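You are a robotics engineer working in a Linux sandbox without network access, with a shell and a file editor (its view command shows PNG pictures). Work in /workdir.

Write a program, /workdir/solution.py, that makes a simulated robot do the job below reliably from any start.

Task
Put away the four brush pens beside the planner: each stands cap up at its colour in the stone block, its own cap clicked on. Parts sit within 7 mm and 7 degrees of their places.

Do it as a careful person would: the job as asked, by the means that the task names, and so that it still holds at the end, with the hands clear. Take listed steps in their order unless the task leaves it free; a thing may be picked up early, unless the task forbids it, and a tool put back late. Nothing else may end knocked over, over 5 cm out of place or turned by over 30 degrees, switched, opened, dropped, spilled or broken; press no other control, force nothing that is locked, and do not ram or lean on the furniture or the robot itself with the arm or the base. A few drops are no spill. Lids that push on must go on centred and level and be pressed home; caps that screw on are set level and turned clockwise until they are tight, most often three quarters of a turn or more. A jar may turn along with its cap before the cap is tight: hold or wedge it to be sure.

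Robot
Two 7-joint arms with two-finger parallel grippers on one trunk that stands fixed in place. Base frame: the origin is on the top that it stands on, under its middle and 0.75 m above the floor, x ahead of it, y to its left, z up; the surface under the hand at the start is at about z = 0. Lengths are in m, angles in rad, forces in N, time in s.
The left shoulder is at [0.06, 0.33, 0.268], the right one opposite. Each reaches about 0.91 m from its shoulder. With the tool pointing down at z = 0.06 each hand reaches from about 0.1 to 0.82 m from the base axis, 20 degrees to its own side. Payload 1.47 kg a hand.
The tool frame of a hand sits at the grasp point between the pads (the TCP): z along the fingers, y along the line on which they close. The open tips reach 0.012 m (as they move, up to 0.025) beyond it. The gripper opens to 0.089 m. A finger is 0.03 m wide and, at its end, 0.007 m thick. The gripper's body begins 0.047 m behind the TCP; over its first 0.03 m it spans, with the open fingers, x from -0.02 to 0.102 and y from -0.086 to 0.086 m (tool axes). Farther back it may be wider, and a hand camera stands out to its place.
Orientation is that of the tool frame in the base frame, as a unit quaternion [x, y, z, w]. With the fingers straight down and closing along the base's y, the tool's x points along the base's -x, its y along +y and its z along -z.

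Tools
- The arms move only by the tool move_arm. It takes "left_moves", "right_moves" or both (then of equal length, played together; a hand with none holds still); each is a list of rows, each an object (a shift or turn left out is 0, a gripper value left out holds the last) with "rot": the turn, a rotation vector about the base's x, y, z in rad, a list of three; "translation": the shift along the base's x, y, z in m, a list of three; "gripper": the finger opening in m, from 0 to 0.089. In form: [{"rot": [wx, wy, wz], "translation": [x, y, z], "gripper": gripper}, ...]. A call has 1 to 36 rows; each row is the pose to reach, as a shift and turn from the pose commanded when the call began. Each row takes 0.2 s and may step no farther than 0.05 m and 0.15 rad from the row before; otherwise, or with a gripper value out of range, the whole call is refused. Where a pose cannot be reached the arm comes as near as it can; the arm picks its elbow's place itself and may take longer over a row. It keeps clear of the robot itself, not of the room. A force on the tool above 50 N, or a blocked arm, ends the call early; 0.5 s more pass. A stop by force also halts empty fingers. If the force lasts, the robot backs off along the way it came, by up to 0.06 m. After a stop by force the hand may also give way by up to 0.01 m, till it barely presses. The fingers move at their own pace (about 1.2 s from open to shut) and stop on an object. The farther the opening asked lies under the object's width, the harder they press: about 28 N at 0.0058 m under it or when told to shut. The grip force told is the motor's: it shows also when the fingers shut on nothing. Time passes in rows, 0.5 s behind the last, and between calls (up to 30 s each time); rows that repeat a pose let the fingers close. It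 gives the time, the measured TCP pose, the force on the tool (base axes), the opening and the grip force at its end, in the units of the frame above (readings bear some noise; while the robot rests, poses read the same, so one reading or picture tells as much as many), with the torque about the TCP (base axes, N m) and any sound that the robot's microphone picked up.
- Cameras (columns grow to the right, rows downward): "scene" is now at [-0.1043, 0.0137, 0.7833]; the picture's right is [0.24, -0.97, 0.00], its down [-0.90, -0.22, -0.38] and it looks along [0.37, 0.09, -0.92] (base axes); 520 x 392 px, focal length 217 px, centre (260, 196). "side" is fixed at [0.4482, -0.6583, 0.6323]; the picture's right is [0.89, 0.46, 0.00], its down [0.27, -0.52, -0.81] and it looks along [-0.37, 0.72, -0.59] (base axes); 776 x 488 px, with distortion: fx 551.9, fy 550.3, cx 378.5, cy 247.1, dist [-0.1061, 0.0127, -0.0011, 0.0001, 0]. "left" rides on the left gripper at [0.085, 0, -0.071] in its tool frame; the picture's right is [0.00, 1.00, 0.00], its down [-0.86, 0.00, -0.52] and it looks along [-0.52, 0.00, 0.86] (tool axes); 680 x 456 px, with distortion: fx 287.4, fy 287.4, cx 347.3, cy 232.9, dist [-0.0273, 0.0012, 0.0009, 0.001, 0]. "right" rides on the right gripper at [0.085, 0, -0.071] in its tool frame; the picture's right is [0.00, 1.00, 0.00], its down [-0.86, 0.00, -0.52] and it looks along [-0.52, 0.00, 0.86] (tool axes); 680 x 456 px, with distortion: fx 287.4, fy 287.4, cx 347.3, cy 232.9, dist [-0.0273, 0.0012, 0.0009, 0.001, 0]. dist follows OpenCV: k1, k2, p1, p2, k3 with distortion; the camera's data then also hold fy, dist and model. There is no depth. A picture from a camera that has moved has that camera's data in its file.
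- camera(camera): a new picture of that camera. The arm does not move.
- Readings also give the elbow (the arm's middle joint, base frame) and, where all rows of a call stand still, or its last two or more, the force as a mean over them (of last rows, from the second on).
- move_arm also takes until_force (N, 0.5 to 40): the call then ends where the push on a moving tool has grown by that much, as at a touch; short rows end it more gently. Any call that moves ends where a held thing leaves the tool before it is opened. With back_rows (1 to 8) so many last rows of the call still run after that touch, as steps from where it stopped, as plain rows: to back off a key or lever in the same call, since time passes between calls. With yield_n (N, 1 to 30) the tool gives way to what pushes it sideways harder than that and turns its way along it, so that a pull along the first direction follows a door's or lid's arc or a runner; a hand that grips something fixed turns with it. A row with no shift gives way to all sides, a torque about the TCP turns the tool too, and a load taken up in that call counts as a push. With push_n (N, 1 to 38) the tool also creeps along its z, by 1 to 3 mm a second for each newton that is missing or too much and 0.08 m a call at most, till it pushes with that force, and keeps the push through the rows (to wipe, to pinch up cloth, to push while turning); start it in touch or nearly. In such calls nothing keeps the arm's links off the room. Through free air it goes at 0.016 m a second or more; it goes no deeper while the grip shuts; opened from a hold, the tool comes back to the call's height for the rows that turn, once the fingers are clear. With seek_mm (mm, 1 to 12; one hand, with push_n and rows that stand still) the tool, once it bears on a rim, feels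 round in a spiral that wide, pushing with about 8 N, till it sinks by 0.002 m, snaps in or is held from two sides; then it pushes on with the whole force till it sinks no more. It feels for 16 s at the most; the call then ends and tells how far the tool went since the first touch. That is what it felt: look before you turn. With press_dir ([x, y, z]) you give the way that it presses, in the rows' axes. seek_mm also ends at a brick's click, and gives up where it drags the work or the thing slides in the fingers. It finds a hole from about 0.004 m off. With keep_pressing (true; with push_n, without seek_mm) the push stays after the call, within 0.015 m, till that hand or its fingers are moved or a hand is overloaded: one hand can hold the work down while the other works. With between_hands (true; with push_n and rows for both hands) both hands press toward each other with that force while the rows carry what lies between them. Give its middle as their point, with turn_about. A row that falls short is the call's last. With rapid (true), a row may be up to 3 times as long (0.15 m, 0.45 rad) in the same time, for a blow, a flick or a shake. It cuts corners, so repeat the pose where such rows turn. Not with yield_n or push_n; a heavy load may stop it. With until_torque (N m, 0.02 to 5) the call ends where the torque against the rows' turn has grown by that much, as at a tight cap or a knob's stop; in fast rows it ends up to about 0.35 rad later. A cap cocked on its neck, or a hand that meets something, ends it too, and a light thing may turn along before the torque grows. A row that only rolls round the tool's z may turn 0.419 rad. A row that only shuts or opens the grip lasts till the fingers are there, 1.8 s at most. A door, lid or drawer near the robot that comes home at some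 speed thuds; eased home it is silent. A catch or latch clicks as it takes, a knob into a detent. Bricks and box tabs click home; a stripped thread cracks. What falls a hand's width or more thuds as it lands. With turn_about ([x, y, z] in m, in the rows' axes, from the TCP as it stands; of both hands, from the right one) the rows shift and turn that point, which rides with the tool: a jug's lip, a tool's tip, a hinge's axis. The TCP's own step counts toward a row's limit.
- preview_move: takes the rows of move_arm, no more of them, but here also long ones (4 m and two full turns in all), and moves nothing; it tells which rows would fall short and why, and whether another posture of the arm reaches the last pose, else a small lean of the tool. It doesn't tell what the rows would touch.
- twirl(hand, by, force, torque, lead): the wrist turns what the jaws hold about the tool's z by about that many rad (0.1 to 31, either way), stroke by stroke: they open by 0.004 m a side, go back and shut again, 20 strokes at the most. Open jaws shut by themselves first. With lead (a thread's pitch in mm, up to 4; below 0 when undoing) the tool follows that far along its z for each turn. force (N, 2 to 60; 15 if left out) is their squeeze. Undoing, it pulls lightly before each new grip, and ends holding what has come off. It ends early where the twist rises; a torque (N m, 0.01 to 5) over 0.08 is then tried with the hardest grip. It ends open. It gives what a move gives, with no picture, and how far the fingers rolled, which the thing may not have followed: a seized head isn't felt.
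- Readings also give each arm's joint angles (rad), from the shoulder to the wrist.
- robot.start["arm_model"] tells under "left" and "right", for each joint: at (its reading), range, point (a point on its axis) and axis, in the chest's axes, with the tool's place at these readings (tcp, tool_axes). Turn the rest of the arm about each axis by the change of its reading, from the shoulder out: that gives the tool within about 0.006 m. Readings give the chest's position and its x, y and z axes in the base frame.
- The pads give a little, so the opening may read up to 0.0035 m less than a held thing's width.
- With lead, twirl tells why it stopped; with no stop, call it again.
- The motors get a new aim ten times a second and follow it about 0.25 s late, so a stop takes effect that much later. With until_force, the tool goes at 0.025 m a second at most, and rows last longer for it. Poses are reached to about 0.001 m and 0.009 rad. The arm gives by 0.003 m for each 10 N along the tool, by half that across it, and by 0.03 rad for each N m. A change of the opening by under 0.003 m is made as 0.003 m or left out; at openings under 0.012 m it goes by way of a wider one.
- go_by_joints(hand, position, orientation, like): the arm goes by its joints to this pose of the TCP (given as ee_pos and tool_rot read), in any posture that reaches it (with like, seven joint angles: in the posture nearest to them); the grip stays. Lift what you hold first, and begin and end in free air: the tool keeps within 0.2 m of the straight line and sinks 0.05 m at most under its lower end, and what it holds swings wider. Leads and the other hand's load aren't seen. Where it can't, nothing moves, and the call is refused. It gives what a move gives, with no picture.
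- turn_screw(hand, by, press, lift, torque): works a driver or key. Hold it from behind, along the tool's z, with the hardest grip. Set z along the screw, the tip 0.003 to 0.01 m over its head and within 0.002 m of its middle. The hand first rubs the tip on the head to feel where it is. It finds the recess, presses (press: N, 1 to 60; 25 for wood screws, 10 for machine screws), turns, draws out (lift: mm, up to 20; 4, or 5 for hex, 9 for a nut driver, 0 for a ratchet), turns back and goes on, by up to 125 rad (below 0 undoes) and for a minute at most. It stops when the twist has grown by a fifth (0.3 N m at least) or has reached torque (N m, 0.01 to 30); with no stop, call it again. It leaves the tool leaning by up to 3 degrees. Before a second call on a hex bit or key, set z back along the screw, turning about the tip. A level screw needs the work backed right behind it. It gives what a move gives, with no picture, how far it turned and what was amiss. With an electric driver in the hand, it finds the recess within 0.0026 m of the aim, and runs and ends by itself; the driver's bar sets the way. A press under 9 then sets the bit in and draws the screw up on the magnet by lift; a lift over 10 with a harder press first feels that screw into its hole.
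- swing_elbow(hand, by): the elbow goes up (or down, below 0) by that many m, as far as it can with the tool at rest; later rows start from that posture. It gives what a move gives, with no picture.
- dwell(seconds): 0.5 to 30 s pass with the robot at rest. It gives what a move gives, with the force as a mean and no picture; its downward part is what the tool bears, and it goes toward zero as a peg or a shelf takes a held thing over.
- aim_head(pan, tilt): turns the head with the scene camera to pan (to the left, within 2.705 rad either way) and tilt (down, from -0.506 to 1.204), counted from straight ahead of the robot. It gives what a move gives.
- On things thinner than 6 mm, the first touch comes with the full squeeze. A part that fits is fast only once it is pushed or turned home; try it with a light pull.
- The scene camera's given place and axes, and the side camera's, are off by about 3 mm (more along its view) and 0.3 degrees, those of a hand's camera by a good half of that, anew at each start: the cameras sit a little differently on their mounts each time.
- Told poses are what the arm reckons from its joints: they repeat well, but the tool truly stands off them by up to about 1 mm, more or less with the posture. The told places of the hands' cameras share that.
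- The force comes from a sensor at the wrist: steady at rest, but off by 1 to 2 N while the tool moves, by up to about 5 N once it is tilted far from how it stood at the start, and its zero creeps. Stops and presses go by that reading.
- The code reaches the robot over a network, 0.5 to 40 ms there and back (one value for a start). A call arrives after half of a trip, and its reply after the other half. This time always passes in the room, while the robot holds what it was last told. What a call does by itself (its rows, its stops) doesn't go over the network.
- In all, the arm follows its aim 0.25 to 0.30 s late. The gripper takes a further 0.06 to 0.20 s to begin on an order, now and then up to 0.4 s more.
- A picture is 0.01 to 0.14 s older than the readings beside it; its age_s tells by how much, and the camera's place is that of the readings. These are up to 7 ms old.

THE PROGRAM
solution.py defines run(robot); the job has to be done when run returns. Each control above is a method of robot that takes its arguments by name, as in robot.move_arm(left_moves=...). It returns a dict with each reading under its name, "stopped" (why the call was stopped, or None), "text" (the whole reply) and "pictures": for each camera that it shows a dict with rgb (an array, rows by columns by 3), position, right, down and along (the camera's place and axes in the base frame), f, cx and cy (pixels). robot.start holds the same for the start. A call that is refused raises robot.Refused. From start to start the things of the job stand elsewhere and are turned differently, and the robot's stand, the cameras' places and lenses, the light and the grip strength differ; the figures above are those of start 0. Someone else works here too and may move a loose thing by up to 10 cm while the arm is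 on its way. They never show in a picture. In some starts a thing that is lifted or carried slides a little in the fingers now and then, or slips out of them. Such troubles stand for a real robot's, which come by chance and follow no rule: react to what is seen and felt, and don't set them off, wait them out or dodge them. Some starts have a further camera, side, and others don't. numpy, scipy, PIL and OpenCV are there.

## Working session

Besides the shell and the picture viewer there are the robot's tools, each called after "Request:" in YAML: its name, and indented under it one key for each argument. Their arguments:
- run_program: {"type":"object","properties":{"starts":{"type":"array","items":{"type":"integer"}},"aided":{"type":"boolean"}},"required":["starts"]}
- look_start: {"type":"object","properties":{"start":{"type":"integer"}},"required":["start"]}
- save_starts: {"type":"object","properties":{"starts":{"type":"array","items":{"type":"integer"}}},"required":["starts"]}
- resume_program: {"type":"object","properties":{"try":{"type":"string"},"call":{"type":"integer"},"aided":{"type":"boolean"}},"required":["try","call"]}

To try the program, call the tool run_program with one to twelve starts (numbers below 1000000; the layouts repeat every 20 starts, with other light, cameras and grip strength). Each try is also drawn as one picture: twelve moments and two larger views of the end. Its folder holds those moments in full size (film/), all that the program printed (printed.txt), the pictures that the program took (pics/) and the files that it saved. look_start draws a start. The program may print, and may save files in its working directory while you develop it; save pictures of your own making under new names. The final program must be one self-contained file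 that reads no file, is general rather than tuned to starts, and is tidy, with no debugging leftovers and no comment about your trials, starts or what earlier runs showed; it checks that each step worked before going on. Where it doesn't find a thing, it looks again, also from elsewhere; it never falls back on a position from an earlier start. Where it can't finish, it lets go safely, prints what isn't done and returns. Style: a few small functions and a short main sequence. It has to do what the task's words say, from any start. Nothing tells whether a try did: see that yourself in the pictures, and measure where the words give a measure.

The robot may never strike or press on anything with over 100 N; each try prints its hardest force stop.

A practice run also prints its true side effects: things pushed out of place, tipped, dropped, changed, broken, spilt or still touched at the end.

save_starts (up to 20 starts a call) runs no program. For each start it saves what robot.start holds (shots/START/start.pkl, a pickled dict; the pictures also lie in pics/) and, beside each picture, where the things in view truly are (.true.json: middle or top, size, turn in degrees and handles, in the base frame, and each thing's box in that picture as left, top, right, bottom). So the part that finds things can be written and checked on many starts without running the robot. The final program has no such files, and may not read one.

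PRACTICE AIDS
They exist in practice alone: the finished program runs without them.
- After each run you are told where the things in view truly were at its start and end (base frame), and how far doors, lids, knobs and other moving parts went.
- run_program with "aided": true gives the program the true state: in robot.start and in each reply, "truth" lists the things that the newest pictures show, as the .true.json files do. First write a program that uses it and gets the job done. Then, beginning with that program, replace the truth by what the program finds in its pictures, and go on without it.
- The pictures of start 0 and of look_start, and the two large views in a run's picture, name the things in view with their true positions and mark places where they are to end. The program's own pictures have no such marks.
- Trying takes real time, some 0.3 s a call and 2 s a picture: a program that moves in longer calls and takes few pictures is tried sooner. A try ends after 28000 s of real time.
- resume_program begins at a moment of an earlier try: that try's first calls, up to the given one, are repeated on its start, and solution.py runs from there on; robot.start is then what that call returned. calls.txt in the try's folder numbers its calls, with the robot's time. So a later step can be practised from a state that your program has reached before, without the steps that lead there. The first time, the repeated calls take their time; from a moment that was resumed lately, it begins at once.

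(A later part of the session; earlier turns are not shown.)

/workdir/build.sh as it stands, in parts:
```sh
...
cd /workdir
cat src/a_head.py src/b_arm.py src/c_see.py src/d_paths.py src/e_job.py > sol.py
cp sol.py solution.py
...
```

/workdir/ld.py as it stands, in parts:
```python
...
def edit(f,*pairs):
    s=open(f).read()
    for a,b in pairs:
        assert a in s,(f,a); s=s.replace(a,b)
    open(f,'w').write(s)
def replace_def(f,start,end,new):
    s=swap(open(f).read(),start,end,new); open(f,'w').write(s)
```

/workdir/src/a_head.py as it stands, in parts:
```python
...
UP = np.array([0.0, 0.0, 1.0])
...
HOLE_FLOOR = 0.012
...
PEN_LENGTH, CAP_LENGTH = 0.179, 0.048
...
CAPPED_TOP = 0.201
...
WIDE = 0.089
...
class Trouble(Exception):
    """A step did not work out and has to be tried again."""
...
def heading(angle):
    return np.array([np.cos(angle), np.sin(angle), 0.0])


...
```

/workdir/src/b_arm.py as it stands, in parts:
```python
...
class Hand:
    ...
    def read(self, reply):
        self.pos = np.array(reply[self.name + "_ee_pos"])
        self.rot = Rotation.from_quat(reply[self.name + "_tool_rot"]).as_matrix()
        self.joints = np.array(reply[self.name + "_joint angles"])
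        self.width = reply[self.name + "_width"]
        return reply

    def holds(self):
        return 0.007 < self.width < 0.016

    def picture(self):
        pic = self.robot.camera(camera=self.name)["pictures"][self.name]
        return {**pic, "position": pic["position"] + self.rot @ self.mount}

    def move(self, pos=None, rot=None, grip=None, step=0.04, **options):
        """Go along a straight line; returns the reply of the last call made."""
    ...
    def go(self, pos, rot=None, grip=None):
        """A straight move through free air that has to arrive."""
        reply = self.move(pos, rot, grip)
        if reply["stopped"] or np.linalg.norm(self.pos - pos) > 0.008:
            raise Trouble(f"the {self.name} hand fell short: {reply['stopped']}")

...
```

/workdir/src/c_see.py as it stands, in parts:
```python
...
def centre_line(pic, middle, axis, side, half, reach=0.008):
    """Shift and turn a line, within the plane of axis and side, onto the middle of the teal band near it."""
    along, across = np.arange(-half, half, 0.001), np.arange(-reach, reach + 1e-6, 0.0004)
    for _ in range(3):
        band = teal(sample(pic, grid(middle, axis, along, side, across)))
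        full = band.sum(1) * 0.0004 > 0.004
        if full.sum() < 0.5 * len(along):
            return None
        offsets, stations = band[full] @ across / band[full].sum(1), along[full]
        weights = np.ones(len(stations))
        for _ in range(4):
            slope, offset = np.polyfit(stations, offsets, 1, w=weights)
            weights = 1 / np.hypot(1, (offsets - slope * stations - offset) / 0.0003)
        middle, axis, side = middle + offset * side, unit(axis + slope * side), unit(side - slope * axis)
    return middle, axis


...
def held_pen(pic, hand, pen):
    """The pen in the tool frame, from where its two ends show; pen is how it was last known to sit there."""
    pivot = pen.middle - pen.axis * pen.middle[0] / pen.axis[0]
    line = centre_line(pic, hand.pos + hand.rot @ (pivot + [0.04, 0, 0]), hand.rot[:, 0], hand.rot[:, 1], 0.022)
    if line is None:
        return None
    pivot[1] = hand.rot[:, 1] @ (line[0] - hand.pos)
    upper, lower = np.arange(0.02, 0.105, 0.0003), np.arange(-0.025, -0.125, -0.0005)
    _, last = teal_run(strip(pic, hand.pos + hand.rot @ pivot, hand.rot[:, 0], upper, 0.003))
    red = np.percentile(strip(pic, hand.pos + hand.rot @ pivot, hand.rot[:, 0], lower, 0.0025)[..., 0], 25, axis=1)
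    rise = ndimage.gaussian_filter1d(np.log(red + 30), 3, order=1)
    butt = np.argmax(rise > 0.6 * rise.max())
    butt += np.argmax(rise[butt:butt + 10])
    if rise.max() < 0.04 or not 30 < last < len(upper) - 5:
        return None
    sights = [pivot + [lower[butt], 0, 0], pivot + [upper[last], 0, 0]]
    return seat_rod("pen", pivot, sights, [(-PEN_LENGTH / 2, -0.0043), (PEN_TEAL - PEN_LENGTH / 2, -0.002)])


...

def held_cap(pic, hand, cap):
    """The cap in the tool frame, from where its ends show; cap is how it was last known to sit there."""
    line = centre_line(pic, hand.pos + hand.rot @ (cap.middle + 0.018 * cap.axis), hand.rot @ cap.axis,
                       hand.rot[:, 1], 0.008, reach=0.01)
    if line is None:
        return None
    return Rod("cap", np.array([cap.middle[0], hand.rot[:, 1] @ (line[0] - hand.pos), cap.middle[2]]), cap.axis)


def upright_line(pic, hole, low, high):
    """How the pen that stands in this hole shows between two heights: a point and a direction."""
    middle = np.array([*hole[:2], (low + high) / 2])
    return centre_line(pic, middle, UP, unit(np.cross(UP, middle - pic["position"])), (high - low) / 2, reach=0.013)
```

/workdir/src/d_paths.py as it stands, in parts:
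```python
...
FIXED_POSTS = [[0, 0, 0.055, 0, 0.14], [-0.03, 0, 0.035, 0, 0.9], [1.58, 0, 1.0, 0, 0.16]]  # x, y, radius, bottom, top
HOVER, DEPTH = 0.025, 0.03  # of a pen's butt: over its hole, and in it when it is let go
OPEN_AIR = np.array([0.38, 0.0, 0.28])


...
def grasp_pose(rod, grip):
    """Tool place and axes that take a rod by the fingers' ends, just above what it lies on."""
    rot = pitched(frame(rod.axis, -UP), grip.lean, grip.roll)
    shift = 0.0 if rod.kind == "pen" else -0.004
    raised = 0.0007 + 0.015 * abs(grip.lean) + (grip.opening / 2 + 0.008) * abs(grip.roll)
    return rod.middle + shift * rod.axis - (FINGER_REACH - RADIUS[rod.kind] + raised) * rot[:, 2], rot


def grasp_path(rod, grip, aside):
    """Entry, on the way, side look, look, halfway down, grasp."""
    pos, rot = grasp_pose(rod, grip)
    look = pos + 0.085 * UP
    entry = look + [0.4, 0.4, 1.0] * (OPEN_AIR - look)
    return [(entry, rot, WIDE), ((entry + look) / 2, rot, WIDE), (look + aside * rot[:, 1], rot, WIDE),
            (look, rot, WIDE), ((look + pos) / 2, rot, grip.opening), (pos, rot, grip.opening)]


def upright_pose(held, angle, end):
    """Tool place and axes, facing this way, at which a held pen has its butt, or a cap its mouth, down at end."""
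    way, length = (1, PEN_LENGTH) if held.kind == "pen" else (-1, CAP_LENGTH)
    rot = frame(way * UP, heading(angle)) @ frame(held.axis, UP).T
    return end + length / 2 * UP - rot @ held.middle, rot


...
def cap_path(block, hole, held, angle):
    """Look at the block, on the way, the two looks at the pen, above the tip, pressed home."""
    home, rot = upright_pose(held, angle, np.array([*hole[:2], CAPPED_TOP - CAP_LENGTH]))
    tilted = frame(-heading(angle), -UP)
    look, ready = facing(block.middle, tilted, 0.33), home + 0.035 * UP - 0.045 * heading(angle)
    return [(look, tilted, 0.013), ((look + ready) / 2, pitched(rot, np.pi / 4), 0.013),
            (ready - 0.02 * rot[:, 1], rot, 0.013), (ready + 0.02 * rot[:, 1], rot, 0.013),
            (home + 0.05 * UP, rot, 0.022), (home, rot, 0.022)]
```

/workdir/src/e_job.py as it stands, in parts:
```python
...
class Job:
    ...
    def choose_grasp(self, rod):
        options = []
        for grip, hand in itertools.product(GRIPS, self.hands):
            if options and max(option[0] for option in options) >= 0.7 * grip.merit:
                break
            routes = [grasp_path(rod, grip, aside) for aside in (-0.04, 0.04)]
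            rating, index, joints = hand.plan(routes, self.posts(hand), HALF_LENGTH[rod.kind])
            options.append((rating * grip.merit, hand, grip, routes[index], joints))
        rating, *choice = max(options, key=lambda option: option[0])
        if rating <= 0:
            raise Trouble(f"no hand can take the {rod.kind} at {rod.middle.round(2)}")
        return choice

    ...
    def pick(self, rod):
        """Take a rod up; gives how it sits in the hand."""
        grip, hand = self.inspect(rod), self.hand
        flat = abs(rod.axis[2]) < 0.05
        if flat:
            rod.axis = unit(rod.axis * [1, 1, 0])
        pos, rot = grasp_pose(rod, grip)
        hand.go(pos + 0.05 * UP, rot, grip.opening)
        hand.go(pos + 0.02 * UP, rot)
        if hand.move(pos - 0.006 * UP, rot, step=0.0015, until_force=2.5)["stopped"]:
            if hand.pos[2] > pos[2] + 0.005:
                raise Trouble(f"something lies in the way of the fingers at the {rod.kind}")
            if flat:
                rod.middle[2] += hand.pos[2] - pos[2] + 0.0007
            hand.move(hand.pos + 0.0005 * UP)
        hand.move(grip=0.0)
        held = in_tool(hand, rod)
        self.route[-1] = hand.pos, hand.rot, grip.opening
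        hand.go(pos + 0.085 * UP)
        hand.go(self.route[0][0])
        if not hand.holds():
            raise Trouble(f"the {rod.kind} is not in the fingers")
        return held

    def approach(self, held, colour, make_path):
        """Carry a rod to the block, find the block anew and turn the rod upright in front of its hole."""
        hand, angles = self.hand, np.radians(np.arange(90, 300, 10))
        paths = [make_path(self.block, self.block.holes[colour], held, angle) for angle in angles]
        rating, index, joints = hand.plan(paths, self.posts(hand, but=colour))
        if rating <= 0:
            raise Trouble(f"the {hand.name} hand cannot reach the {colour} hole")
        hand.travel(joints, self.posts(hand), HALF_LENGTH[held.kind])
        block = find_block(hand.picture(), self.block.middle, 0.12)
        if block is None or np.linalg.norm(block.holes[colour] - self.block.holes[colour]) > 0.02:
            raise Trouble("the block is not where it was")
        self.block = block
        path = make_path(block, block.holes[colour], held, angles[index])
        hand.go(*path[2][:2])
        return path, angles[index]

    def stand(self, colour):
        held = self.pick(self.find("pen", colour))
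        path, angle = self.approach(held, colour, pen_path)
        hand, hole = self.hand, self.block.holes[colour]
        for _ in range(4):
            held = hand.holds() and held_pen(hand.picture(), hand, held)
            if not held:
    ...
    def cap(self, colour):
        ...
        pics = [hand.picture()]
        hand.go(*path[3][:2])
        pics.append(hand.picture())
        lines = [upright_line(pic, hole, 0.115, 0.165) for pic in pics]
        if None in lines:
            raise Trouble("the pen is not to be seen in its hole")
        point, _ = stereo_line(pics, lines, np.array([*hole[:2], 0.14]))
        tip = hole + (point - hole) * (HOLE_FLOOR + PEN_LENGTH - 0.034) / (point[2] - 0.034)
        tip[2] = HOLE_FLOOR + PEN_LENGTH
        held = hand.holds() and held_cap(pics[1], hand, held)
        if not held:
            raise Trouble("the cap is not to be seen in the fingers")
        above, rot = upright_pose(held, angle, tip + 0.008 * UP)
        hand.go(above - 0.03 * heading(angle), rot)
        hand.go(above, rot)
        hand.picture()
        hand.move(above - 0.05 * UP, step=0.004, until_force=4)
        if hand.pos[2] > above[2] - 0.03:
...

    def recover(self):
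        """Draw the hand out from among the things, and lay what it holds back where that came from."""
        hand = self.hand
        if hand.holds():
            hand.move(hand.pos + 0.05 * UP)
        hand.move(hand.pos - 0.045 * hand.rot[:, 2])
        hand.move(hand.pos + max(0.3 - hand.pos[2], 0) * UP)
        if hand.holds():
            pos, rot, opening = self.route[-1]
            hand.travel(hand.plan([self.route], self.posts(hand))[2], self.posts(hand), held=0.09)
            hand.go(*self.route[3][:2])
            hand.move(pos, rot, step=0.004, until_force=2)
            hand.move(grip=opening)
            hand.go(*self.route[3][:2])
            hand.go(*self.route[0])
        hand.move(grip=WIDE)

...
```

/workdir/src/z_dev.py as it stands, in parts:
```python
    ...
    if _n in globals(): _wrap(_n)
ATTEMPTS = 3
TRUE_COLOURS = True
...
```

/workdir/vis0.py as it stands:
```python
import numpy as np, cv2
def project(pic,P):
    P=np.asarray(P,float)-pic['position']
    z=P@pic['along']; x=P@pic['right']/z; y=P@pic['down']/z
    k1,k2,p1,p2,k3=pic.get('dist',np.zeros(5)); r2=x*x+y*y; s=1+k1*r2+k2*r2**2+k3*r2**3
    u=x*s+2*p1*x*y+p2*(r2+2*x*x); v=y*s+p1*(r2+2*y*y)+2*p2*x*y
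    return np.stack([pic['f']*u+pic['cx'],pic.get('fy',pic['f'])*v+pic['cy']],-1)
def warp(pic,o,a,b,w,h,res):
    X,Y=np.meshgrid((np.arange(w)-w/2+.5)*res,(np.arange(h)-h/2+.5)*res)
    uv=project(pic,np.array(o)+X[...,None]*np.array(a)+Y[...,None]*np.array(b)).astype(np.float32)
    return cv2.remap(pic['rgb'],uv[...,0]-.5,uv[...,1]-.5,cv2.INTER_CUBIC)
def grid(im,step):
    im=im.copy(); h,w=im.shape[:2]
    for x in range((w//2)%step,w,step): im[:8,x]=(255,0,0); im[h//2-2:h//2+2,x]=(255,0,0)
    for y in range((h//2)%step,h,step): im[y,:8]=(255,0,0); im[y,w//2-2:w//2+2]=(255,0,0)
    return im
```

```bash
cd /workdir && cat ld.py show.py devlib.py
```

```text
import pickle,sys,glob,os
for f in ['a_head','b_arm','c_see','d_paths','e_job']: exec(open(f'/workdir/src/{f}.py').read())
exec(open('/workdir/devlib.py').read())
import vis0
def load(p): return pickle.load(open(f'/workdir/runs/{p}/log.pkl','rb'))
def toRod(d): return None if d is None else Rod(d['kind'],d['middle'].copy(),d['axis'].copy(),d['colour'])
def montage(ims,cols=2,sc=1,out='v/a.png',labels=None):
    a=[]
    for i,im in enumerate(ims):
        if isinstance(im,dict): im=im['rgb']
        im=np.ascontiguousarray(np.clip(im,0,255).astype(np.uint8)[...,::-1])
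        im=cv2.resize(im,None,fx=sc,fy=sc,interpolation=cv2.INTER_AREA if sc<1 else cv2.INTER_CUBIC)
        cv2.putText(im,str(labels[i] if labels else i),(3,14),0,.5,(0,0,255),1); a.append(im)
    H=max(x.shape[0] for x in a); W=max(x.shape[1] for x in a)
    a=[np.pad(x,((0,H-x.shape[0]+1),(0,W-x.shape[1]+1),(0,0))) for x in a]
    while len(a)%cols: a.append(a[0]*0)
    cv2.imwrite(out,np.vstack([np.hstack(a[i:i+cols]) for i in range(0,len(a),cols)]))
def world_of(L):
    T={}
    for e in L:
        if e.get('truth'):
            for k,v in e['truth'].items(): T.setdefault(k,v)
    return true_world(T)
def old_data():
    D=[]
    for r in ['008_start2','008_start3']:
        L=load(r); blk,rods=world_of(L)
        D+=[(r,e['args'],rods) for e in L if e.get('fn')=='find_rods']
    for n in range(20):
        blk,rods=true_world(start_truth(n)); P=FakeRobot(n).start['pictures']
        D+=[(f's{n}{h[0]}',(P[h],WORK_MIDDLE,0.6),rods) for h in ('left','right')]
    return D
def swap(s,start,end,new):
    i=s.index(start); j=s.index(end,i); return s[:i]+new+s[j:]
def edit(f,*pairs):
    s=open(f).read()
    for a,b in pairs:
        assert a in s,(f,a); s=s.replace(a,b)
    open(f,'w').write(s)
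def replace_def(f,start,end,new):
    s=swap(open(f).read(),start,end,new); open(f,'w').write(s)
# usage: show.py run from to [from to ...] - compact listing of a log (mm)
exec(open('ld.py').read())
L=load(sys.argv[1]); R=list(map(int,sys.argv[2:])) or [0,10**6]; n=0; T={}; W={}
f=lambda v,k=1:' '.join(f'{x:.{k}f}' for x in np.ravel(v))
def true_holes():
    b=T['stone pen block']; row=heading(np.radians(b['yaw'])); mid=np.array(b['centre'])-0.007*np.cross(row,UP); mid[2]=BLOCK_TOP
    return mid+HOLE_ROW[:,None]*row
for e in L:
    n=e.get('n',n); T.update(e.get('truth') or {})
    if not any(a<=n<=b for a,b in zip(R[::2],R[1::2])): continue
    if 'note' in e: print('NOTE',e['note'])
    elif 'fn' in e:
        r=e['result']
        if e['fn']=='find_rods': print('   rods',[(x['kind'],f(1e3*x['middle'][:2],0)) for x in r])
        elif e['fn']=='find_block': print('   block',r and 'err '+f(1e3*(r['middle']-true_holes().mean(0))))
        elif isinstance(r,dict): print('  ',e['fn'],f(1e3*r['middle']),'|',f(r['axis'],3))
        elif e['fn'] not in('pen_colour_costs','upright_line'): print('  ',e['fn'],None if r is None else [f(1e3*x) for x in r])
        elif r is None: print('  ',e['fn'],None)
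    elif e['call']!='start':
        h=e['hand']; r=e.get('reply')
        if r is None: print('refused',e['refused'][:150]); continue
        if e['call']=='camera': print(n,'pic',h[0],e['stack'][-2]); continue
        p=np.array(r[h+'_ee_pos']); rot=Rotation.from_quat(r[h+'_tool_rot']).as_matrix(); x=''
        near=[(np.linalg.norm(v['centre']-p),k,v) for k,v in (e.get('truth') or {}).items() if 'block' not in k]
        for d,k,v in sorted(near,key=lambda a:a[0])[:2]:
            if d<.045: x+=f" [{k[:2]}{'c' if 'cap' in k else 'p'} tool {f(1e3*(v['centre']-p)@rot)} tilt {v['tilt']}]"
        snd=[l for l in r['text'].split('\n') if 'heard' in l]
        print(n,e['call'][:2],h[0],[s for s in e['stack'] if s not in('move','go','swing')][-1:],f(1e3*p),'w',f(1e3*r[h+'_width']),'F',f(r[h+'_wrist_force']),('STOP '+r['stopped'][15:60]) if r['stopped'] else '',x,*snd)
import pickle,json,glob,time
import numpy as np
np.set_printoptions(precision=4,suppress=True,linewidth=200)
class FakeRobot:
    def __init__(s,n): s.start=pickle.load(open(f'shots/{n}/start.pkl','rb'))
    def move_arm(s,**k): return {**s.start,'stopped':None}
    def camera(s,camera): return s.start
def start_truth(n):
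    T={}
    for f in glob.glob(f'shots/{n}/pics/*.true.json'):
        for t in json.load(open(f))['things']: T[t['name']]=t
    return T
def true_world(T):
    b=T['stone pen block']; y=np.radians(b['yaw']); row=heading(y); mid=np.array(b['centre'])-0.007*np.cross(row,UP); mid[2]=BLOCK_TOP
    block=Block(mid,row,{c:mid+x*row for c,x in zip(COLOURS,HOLE_ROW)}); rods=[]
    for c in COLOURS:
        for kind,n in [('pen',c+' brush pen'),('cap',c+' pen cap')]:
            if n not in T: continue
            t=T[n]; ax=heading(np.radians(t['yaw']+90)); m=np.array(t['centre'])
            if kind=='pen':
                if ax@(np.array(T['sage pen cap']['centre'])+[.1,0,0]-m)<0: ax=-ax
                el=np.radians(abs(90-t['tilt'])); ax=ax*np.cos(el)+UP*np.sin(el)
            rods.append(Rod(kind,m,ax,colour=c))
    return block,rods
```

```bash
cd /workdir; ls runs; nproc
```

```text
002_start1
003_start0
004_start1
005_start1
006_start16
007_start16
008_start2
008_start3
009_start2
009_start3
010_start2
010_start3
2
```

View /workdir/start0/pics/000_scene.png

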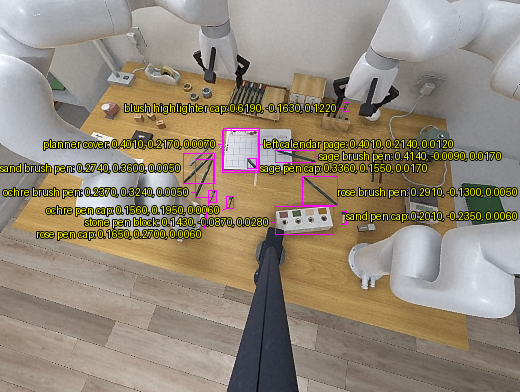

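View /workdir/start0/pics/000_side.png

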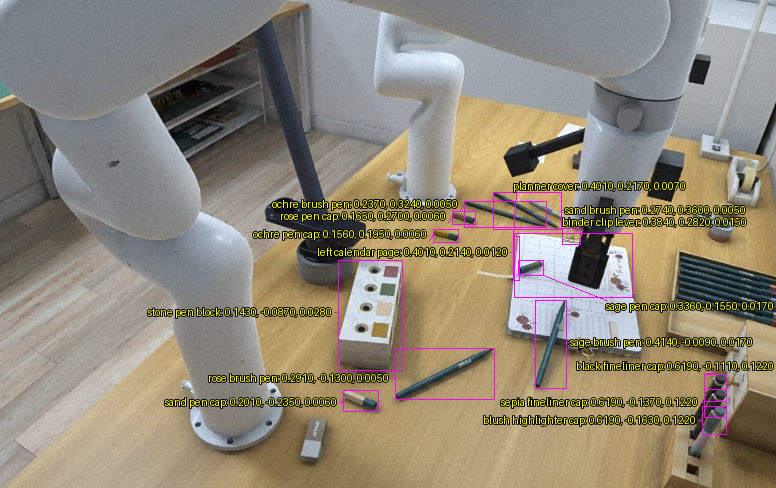

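```bash
cd /workdir && python3 show.py 010_start2 25 110 | cut -c1-190; cat runs/010_start2/printed.txt
```

```text
25 go r ['travel'] 345.2 187.6 280.1 w 88.9 F 0.1 0.0 0.1  
26 mo r ['inspect'] 305.3 275.2 111.5 w 88.9 F 0.1 0.1 0.0  
27 pic r inspect
28 mo r ['inspect'] 322.2 312.0 110.4 w 88.9 F 0.0 -0.4 -0.4  
29 pic r inspect
   rods [('pen', '292 276'), ('cap', '206 219'), ('pen', '324 310')]
   rods [('pen', '292 276'), ('pen', '324 310')]
   stereo_line ['324.2 309.8 5.2', '914.5 -404.6 -2.2']
   stereo_rod 324.2 309.8 5.2 | 0.915 -0.405 -0.002
30 mo r ['survey'] 345.3 186.1 280.2 w 88.9 F 0.0 -0.1 0.2  
31 go r ['travel'] 275.6 -727.4 224.7 w 88.9 F 0.2 0.0 0.0  
32 go l ['travel'] 427.3 -46.1 280.4 w 88.9 F 0.2 -0.4 -0.2  
33 mo l ['inspect'] 422.2 -87.6 110.5 w 88.9 F 0.3 -0.5 -0.1  
34 pic l inspect
35 mo l ['inspect'] 461.1 -75.9 111.5 w 88.9 F 0.5 0.0 0.2  
36 pic l inspect
   rods [('pen', '365 -169'), ('pen', '461 -71')]
   rods [('pen', '464 -69')]
   stereo_line ['461.2 -72.9 18.5', '-242.1 961.0 133.7']
   stereo_rod 460.6 -70.5 18.8 | -0.242 0.961 0.134
37 mo l ['survey'] 427.0 -46.7 279.6 w 88.9 F 0.1 -0.3 0.1  
38 go l ['travel'] 275.7 727.4 224.7 w 88.9 F 0.4 -0.8 0.4  
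39 go r ['travel'] 346.2 186.3 279.8 w 88.9 F 0.1 -0.1 0.0  
40 mo r ['inspect'] 307.9 272.4 110.3 w 88.9 F 0.0 0.1 -0.1  
41 pic r inspect
42 mo r ['inspect'] 324.4 310.2 111.0 w 88.9 F -0.1 0.0 0.1  
43 pic r inspect
   rods [('pen', '292 276'), ('cap', '205 219'), ('pen', '324 310')]
   rods [('pen', '292 277'), ('pen', '324 311')]
   stereo_line ['324.1 309.9 8.1', '915.1 -403.0 -9.7']
   stereo_rod 325.9 309.1 8.1 | 0.915 -0.403 -0.010
44 mo r ['pick'] 326.1 309.2 79.1 w 27.3 F 0.2 0.0 0.0  
45 mo r ['pick'] 326.6 310.0 49.7 w 27.3 F 0.0 0.0 -0.1   [sap tool -2.5 1.0 44.7 tilt 90]
46 mo r ['pick'] 325.6 308.9 25.5 w 27.3 F 0.0 -0.3 0.8 STOP 18 (right hand): the force on the tool change  [sap tool -1.9 -0.3 20.5 tilt 90]
47 mo r ['pick'] 325.8 308.0 25.5 w 27.3 F -0.1 0.0 0.2   [sap tool -2.4 -1.0 20.5 tilt 90]
48 mo r ['pick'] 325.9 308.0 25.6 w 9.9 F 0.1 -0.1 0.5   [sap tool -2.1 -0.0 20.6 tilt 90]
   in_tool -0.4 -0.9 20.1 | 1.000 -0.002 -0.001
49 mo r ['pick'] 325.5 309.9 113.5 w 9.9 F 0.1 -0.1 0.0   [sap tool -2.7 0.1 20.5 tilt 90]
50 mo r ['pick'] 346.6 184.8 279.7 w 9.9 F 0.0 -0.1 0.1   [sap tool -1.9 -0.4 20.7 tilt 90]
51 go r ['travel'] 298.9 -55.1 252.4 w 9.9 F 0.0 -0.1 -0.1   [sap tool -2.5 -0.5 20.7 tilt 45]
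52 pic r approach
   block err 0.5 -4.4 0.0
53 mo r ['approach'] 222.8 -110.8 211.1 w 9.9 F 0.0 -0.3 0.0   [sap tool -2.1 -0.4 20.1 tilt 0]
54 pic r stand
   held_pen -1.0 -3.2 20.1 | 1.000 0.000 -0.004
55 mo r ['stand'] 202.6 -115.3 171.4 w 9.9 F 0.0 0.1 0.2   [sap tool -2.4 0.4 20.7 tilt 0]
56 pic r stand
   held_pen -1.0 -3.0 20.1 | 1.000 0.000 -0.004
57 mo r ['stand'] 204.0 -114.9 154.8 w 9.9 F 0.1 -0.1 0.3   [sap tool -2.5 -0.2 20.3 tilt 1]
58 mo r ['stand'] 203.4 -114.9 116.7 w 9.9 F -0.1 0.0 0.2   [sap tool -2.4 -0.1 20.7 tilt 1]
59 mo r ['stand'] 203.4 -114.8 116.6 w 20.0 F 0.0 -0.1 0.3   [sap tool -14.3 0.4 19.6 tilt 0]
60 mo r ['stand'] 227.4 -106.1 116.6 w 20.0 F 0.0 0.0 0.4  
61 mo r ['stand'] 245.8 -99.8 176.5 w 20.0 F 0.0 -0.1 0.2  
62 pic r stand
63 mo r ['stand'] 301.8 -58.8 253.0 w 20.0 F -0.1 -0.4 0.6  
64 go r ['travel'] 275.8 -727.8 224.6 w 20.0 F 0.0 0.0 -0.2  
65 go l ['travel'] 299.3 -172.2 279.8 w 88.9 F 0.2 -0.5 -0.1  
66 mo l ['inspect'] 245.7 -327.5 111.3 w 88.9 F -0.2 -0.5 0.2  
67 pic l inspect
68 mo l ['inspect'] 244.8 -287.8 109.3 w 88.9 F -0.1 -0.4 0.4  
69 pic l inspect
   rods [('cap', '252 -286')]
   rods [('cap', '252 -285')]
   stereo_rod 253.4 -286.2 9.9 | 1.000 0.000 0.000
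70 mo l ['pick'] 249.3 -285.8 79.7 w 27.3 F -0.2 -0.1 0.0  
71 mo l ['pick'] 249.7 -285.6 49.1 w 27.3 F 0.1 -0.3 -0.5   [sac tool 1.2 -0.5 43.1 tilt 91]
72 mo l ['pick'] 249.5 -287.4 24.8 w 27.3 F 0.5 0.0 0.9 STOP 17 (left hand): the force on the tool changed  [sac tool 1.5 -2.4 18.8 tilt 91]
73 mo l ['pick'] 249.5 -287.5 24.8 w 27.3 F 0.5 -0.1 0.3   [sac tool 1.5 -2.5 18.8 tilt 91]
74 mo l ['pick'] 249.6 -287.4 25.1 w 13.2 F 0.4 -0.3 0.8   [sac tool 1.4 0.5 19.1 tilt 91]
   in_tool 3.8 -1.3 19.3 | 1.000 -0.000 0.002
75 mo l ['pick'] 248.9 -285.3 114.5 w 13.2 F 0.2 -0.5 -0.2   [sac tool 1.1 0.6 19.5 tilt 90]
76 mo l ['pick'] 299.6 -172.1 280.3 w 13.2 F 0.5 -0.5 -0.4   [sac tool 1.4 -0.2 19.3 tilt 90]
77 go l ['travel'] 220.6 -88.1 287.5 w 13.2 F -0.2 -0.6 -0.3   [sac tool 1.8 -0.5 19.5 tilt 90]
78 pic l approach
   block err 1.9 -1.6 0.0
79 mo l ['approach'] 240.8 -82.8 215.7 w 13.2 F -1.5 -1.5 1.1   [sac tool 1.6 -0.7 19.8 tilt 1]
80 pic l cap
81 mo l ['cap'] 253.9 -119.5 216.5 w 13.2 F -1.7 -1.4 1.1   [sac tool 1.4 -0.3 20.0 tilt 1]
82 pic l cap
   stereo_line ['186.5 -121.5 140.0', '0.6 -7.5 1000.0']
   held_cap None
NOTE Trying again: the cap is not to be seen in the fingers.
83 mo l ['recover'] 254.0 -119.7 266.1 w 13.2 F -1.5 -1.5 1.3   [sac tool 1.1 -0.2 19.1 tilt 1]
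84 mo l ['recover'] 296.6 -104.3 266.3 w 13.2 F -1.8 -1.3 1.6   [sac tool 1.3 -0.0 19.8 tilt 1]
85 mo l ['recover'] 297.4 -104.4 299.9 w 13.2 F -1.6 -1.3 0.9   [sac tool 1.8 -0.1 19.6 tilt 1]
86 go l ['travel'] 299.7 -172.8 279.6 w 13.2 F 0.2 -0.4 -0.5   [sac tool 1.2 0.1 19.6 tilt 91]
87 mo l ['recover'] 245.5 -286.9 111.2 w 13.2 F 0.0 0.1 0.1   [sac tool 1.6 0.1 19.2 tilt 90]
88 mo l ['recover'] 249.2 -286.7 25.2 w 13.2 F 0.0 -0.5 0.3 STOP 22 (left hand): the force on the tool changed  [sac tool 1.7 0.2 19.2 tilt 91]
89 mo l ['recover'] 249.2 -286.7 25.2 w 27.3 F 0.0 -0.5 0.5   [sac tool 1.7 0.2 19.2 tilt 91]
90 mo l ['recover'] 245.2 -287.8 108.8 w 27.3 F 0.0 0.3 0.2  
91 mo l ['recover'] 299.6 -171.4 280.8 w 88.9 F -0.3 -0.4 0.5  
92 mo l ['recover'] 299.3 -171.8 280.1 w 88.9 F -0.1 -0.5 0.0  
93 go l ['travel'] 461.1 180.8 336.6 w 88.9 F -0.3 -0.4 0.3  
94 pic l overlook
   block err -2.3 -1.9 0.0
   rods [('pen', '290 278'), ('cap', '203 220'), ('cap', '216 143'), ('cap', '249 -290'), ('pen', '365 -170'), ('cap', '343 65'), ('pen', '460 -78')]
95 go l ['travel'] 275.9 727.5 223.8 w 88.9 F 0.1 -0.5 0.7  
96 go r ['travel'] 460.7 -180.1 337.0 w 20.0 F 0.1 0.0 0.1  
97 pic r overlook
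   block err -1.8 -3.7 0.0
   rods [('pen', '291 275'), ('cap', '203 218'), ('cap', '217 141'), ('cap', '249 -291'), ('pen', '366 -170'), ('cap', '345 74'), ('pen', '460 -69')]
98 go r ['travel'] 325.8 167.0 279.6 w 20.0 F 0.2 0.1 0.1  
99 mo r ['inspect'] 290.6 236.9 112.6 w 88.9 F 0.1 0.1 0.2  
100 pic r inspect
101 mo r ['inspect'] 288.6 278.8 111.4 w 88.9 F 0.3 0.3 0.2  
102 pic r inspect
   rods [('pen', '292 277'), ('cap', '205 220'), ('cap', '218 141')]
   rods [('pen', '292 277'), ('cap', '205 220'), ('cap', '218 142')]
   stereo_line ['291.6 276.7 6.3', '999.9 4.6 9.2']
   stereo_rod 292.1 276.7 6.3 | 1.000 0.005 0.009
103 mo r ['survey'] 325.9 165.9 277.7 w 88.9 F 0.2 0.0 0.2  
104 go r ['travel'] 276.3 -727.0 225.0 w 88.9 F 0.3 0.2 0.1  
105 go l ['travel'] 370.9 -101.7 279.5 w 88.9 F -0.1 0.3 0.1  
106 mo l ['inspect'] 329.7 -153.0 110.6 w 88.9 F 0.3 -0.3 -0.1  
107 pic l inspect
108 mo l ['inspect'] 365.3 -169.9 111.9 w 88.9 F 0.5 -0.3 0.7  
109 pic l inspect
   rods [('pen', '368 -167')]
   rods [('cap', '249 -291'), ('pen', '368 -167')]
   stereo_line ['368.0 -166.8 7.8', '438.9 898.5 1.2']
   stereo_rod 368.4 -165.9 7.8 | 0.439 0.899 0.001
110 mo l ['survey'] 371.1 -101.9 280.3 w 88.9 F 0.2 0.0 0.1  
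82 Trying again: the cap is not to be seen in the fingers.
138 Trying again: the cap does not slide onto the pen.
222 Trying again: the pen does not enter its hole.
234 Not done: pen of ochre, sage, rose.
234 Not done: cap of ochre, sage, rose.
```

```bash
cd /workdir && cat > t.py <<'EOF'
exec(open('ld.py').read())
edit('src/d_paths.py',
("HOVER, DEPTH = 0.025, 0.03","HOVER, DEPTH = 0.035, 0.03"),
('''def grasp_path(rod, grip, aside):
    """Entry, on the way, side look, look, halfway down, grasp."""''','''def grasp_path(rod, grip, asides):
    """Entry, on the way, the two looks, above, halfway down, grasp."""'''),
('''    return [(entry, rot, WIDE), ((entry + look) / 2, rot, WIDE), (look + aside * rot[:, 1], rot, WIDE),
            (look, rot, WIDE), ((look + pos) / 2, rot, grip.opening), (pos, rot, grip.opening)]''',
'''    high = [entry, (entry + look) / 2, *(look + aside * rot[:, 1] for aside in asides), look]
    return [(at, rot, WIDE) for at in high] + [(at, rot, grip.opening) for at in ((look + pos) / 2, pos)]'''),
("OPEN_AIR = np.array([0.38, 0.0, 0.28])","OPEN_AIR = np.array([0.38, 0.0, 0.28])\nASIDES = [(-0.04, 0.04), (0.07, 0.0), (-0.07, 0.0)]  # pairs of places from which a rod may be measured"),
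("(ready - 0.02 * rot[:, 1], rot, 0.013), (ready + 0.02 * rot[:, 1], rot, 0.013),","(ready - 0.03 * rot[:, 1], rot, 0.013), (ready + 0.03 * rot[:, 1], rot, 0.013),"),
)
edit('src/c_see.py',
("butt = np.argmax(rise > 0.6 * rise.max())","butt = np.argmax(rise > 0.35 * rise.max())"),
)
replace_def('src/c_see.py','def held_cap','def upright_line','')
edit('src/e_job.py',
("for aside in (-0.04, 0.04)]","for asides in ASIDES]"),("grasp_path(rod, grip, aside)","grasp_path(rod, grip, asides)"),
("""            hand.go(*self.route[3][:2])
            hand.move(pos, rot, step=0.004, until_force=2)
            hand.move(grip=opening)
            hand.go(*self.route[3][:2])
""","""            hand.go(*self.route[4][:2])
            hand.move(pos, rot, step=0.004, until_force=2)
            hand.move(grip=opening)
            hand.go(*self.route[4][:2])
"""),
("""        pos, rot = grasp_pose(rod, grip)
        hand.go(pos + 0.05 * UP, rot, grip.opening)
""","""        pos, rot = grasp_pose(rod, grip)
        hand.go(pos + 0.085 * UP, rot, grip.opening)
"""),
("""        for _ in range(3):
            if not hand.move(hand.pos + (rim - DEPTH - hand.pos[2]) * UP, step=0.002, until_force=3)["stopped"]:
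                break
        if hand.pos[2] > rim - 0.005:
""","""        hand.move(above - (HOVER + DEPTH) * UP, step=0.002, until_force=3)
        if hand.pos[2] > rim - 0.005:
            hand.move(push_n=8, seek_mm=6, press_dir=(-UP).tolist())
            hand.move(hand.pos + (rim - DEPTH - hand.pos[2]) * UP, step=0.002, until_force=3)
        if hand.pos[2] > rim - 0.005:
"""),
)
replace_def('src/e_job.py','        held = hand.holds() and held_cap','    def recover','''        if not hand.holds():
            raise Trouble("the cap is not in the fingers")
        held.middle[1] = 0
        offset = (tip - hole) * [0.5, 0.5, 0]
        offset /= max(1, np.linalg.norm(offset) / 0.002)
        home, rot = upright_pose(held, angle, np.array([*hole[:2], CAPPED_TOP - CAP_LENGTH]))
        hand.go(home + offset + 0.046 * UP - 0.03 * heading(angle), rot)
        hand.go(home + offset + 0.046 * UP, rot)
        hand.picture()
        if hand.move(home + offset + 0.03 * UP, step=0.002, until_force=2)["stopped"]:
            raise Trouble("the cap does not find the tip")
        hand.move(home + 0.027 * UP)
        hand.move(home - 0.004 * UP, step=0.003, until_force=4)
        if hand.pos[2] > home[2] + 0.009:
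            hand.move(grip=0.022)
            hand.go(home + 0.004 * UP)
            hand.move(grip=0.0)
        if not any("snap" in hand.move(hand.pos - 0.014 * UP, step=0.0015, until_force=force)["text"] for force in (12, 18)):
            raise Trouble("the cap did not click")
        hand.move(grip=0.022)
        hand.go(hand.pos - 0.04 * heading(angle))
        self.to_do["cap"].remove(colour)
        hand.picture()
        hand.go(*path[0][:2])

''')
edit('src/e_job.py',("        tip[2] = HOLE_FLOOR + PEN_LENGTH\n",""))
edit('src/z_dev.py',("ATTEMPTS = 3","ATTEMPTS = 5"))
EOF
python3 t.py && cat feas.py && ./build.sh dev; python3 show.py 010_start2 130 140 | cut -c1-190; python3 show.py 010_start2 172 184 | cut -c1-190; python3 show.py 010_start2 214 223 | cut -c1-190
```

```text
exec(open('ld.py').read())
from multiprocessing import Pool
def one(n):
    job=Job(FakeRobot(n)); job.block,job.loose=true_world(start_truth(n)); out=[]
    for c in sorted(COLOURS,key=job.crowding):
        for kind,mp in (('pen',pen_path),('cap',cap_path)):
            rod=job.find(kind,c)
            try: hand,grip,route,j=job.choose_grasp(rod)
            except Trouble: out.append(f'{c[:2]}{kind[0]}:NOGRASP'); continue
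            pos,rot=grasp_pose(rod,grip); held=Rod(kind,(rod.middle-pos)@rot,rod.axis@rot); angles=np.radians(np.arange(90,300,10))
            r,i,_=hand.plan([mp(job.block,job.block.holes[c],held,a) for a in angles],job.posts(hand,but=c))
            out.append(f'{c[:2]}{kind[0]}:{hand.name[0]}{GRIPS.index(grip)} {r:.2f}@{90+10*i}')
            job.to_do[kind].remove(c)
    return f'{n} '+' '.join(out)
with Pool(8) as p: print('\n'.join(p.map(one,range(20))))
963 solution.py
130 pic l approach
   block err 1.7 -0.8 0.0
131 mo l ['approach'] 240.4 -81.5 216.9 w 13.2 F -1.3 -1.4 1.4   [sac tool 2.9 -0.3 19.5 tilt 1]
132 pic l cap
133 mo l ['cap'] 253.2 -118.1 216.4 w 13.2 F -1.4 -1.2 1.2   [sac tool 2.4 0.3 19.5 tilt 1]
134 pic l cap
   stereo_line ['186.8 -121.5 140.0', '-16.4 -10.8 999.8']
   held_cap 4.4 1.3 19.4 | 1.000 -0.002 -0.000
135 mo l ['cap'] 233.7 -103.9 227.5 w 13.2 F -1.0 -1.3 1.3   [sac tool 2.5 0.3 20.0 tilt 1]
136 mo l ['cap'] 204.9 -113.5 226.5 w 13.2 F -0.9 -1.5 1.3   [sac tool 2.5 -0.5 20.0 tilt 1]
137 pic l cap
138 mo l ['cap'] 204.2 -114.0 205.3 w 13.2 F -1.5 -1.4 2.4 STOP 8 (left hand): the force on the tool changed   [sac tool 2.3 0.2 19.5 tilt 1]
NOTE Trying again: the cap does not slide onto the pen.
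139 mo l ['recover'] 204.2 -113.7 255.2 w 13.2 F -1.5 -1.9 0.9   [sac tool 2.2 0.5 19.6 tilt 1]
140 mo l ['recover'] 246.1 -97.7 255.4 w 13.2 F -1.3 -1.3 1.3   [sac tool 2.4 0.6 19.5 tilt 1]
172 pic l inspect
   rods [('pen', '365 -168'), ('pen', '461 -71')]
   rods [('pen', '465 -70')]
   stereo_line ['461.1 -73.2 20.4', '-242.8 961.2 130.8']
   stereo_rod 460.1 -69.3 21.0 | -0.243 0.961 0.131
173 mo l ['survey'] 427.4 -46.1 279.6 w 88.9 F 0.4 0.0 0.2  
174 go l ['travel'] 299.6 -175.2 279.6 w 88.9 F 0.5 0.1 0.0  
175 mo l ['inspect'] 244.6 -330.4 112.3 w 88.9 F 0.3 0.3 0.7  
176 pic l inspect
177 mo l ['inspect'] 244.1 -289.8 108.5 w 88.9 F 0.0 0.5 0.5  
178 pic l inspect
   rods [('cap', '252 -288')]
   rods [('cap', '252 -288')]
   stereo_rod 253.3 -288.4 8.5 | 1.000 0.004 0.000
179 mo l ['pick'] 250.0 -288.5 78.2 w 26.8 F 0.7 0.1 0.3  
180 mo l ['pick'] 249.3 -288.9 47.9 w 26.8 F 0.1 -0.1 0.0   [sac tool 1.9 -1.0 41.9 tilt 91]
181 mo l ['pick'] 249.4 -288.6 25.1 w 26.8 F 0.3 -0.4 0.8 STOP 18 (left hand): the force on the tool changed  [sac tool 1.5 -0.6 19.1 tilt 91]
182 mo l ['pick'] 249.4 -288.6 25.1 w 26.8 F 0.5 -0.4 0.2   [sac tool 1.5 -0.7 19.1 tilt 91]
183 mo l ['pick'] 249.4 -288.6 25.2 w 13.2 F 0.3 -0.3 0.9   [sac tool 1.5 0.3 19.2 tilt 91]
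   in_tool 3.8 -0.3 19.1 | 1.000 0.004 0.006
184 mo l ['pick'] 249.2 -288.2 114.4 w 13.2 F 0.7 0.1 0.2   [sac tool 1.7 -0.3 19.4 tilt 91]
214 pic l approach
   block err -1.7 0.2 0.0
215 mo l ['approach'] 193.5 -27.3 211.5 w 9.9 F -1.1 -1.0 0.8   [rop tool -2.4 -0.3 19.9 tilt 0]
216 pic l stand
   held_pen 1.5 -1.4 20.2 | 1.000 0.000 0.008
217 mo l ['stand'] 173.4 -29.9 168.8 w 9.9 F -1.3 -1.4 1.2   [rop tool -1.8 -0.7 19.8 tilt 1]
218 pic l stand
   held_pen 1.6 -1.7 20.2 | 1.000 0.000 -0.000
219 mo l ['stand'] 173.6 -29.7 151.8 w 9.9 F -1.5 -1.2 0.9   [rop tool -1.9 0.3 19.9 tilt 1]
220 mo l ['stand'] 173.7 -30.1 145.7 w 9.9 F -1.4 -0.9 1.5 STOP 5 (left hand): the force on the tool changed   [rop tool -1.7 -0.3 20.1 tilt 1]
221 mo l ['stand'] 173.9 -30.1 145.5 w 9.9 F -1.2 -1.2 1.8 STOP 2 (left hand): the force on the tool changed   [rop tool -1.5 -0.3 20.3 tilt 1]
222 mo l ['stand'] 174.0 -30.2 145.3 w 9.9 F -1.0 -1.4 1.0 STOP 2 (left hand): the force on the tool changed   [rop tool -2.3 -0.1 20.4 tilt 1]
NOTE Trying again: the pen does not enter its hole.
223 mo l ['recover'] 173.2 -29.9 195.3 w 9.9 F -1.5 -1.3 0.9   [rop tool -2.3 0.6 20.4 tilt 1]
```

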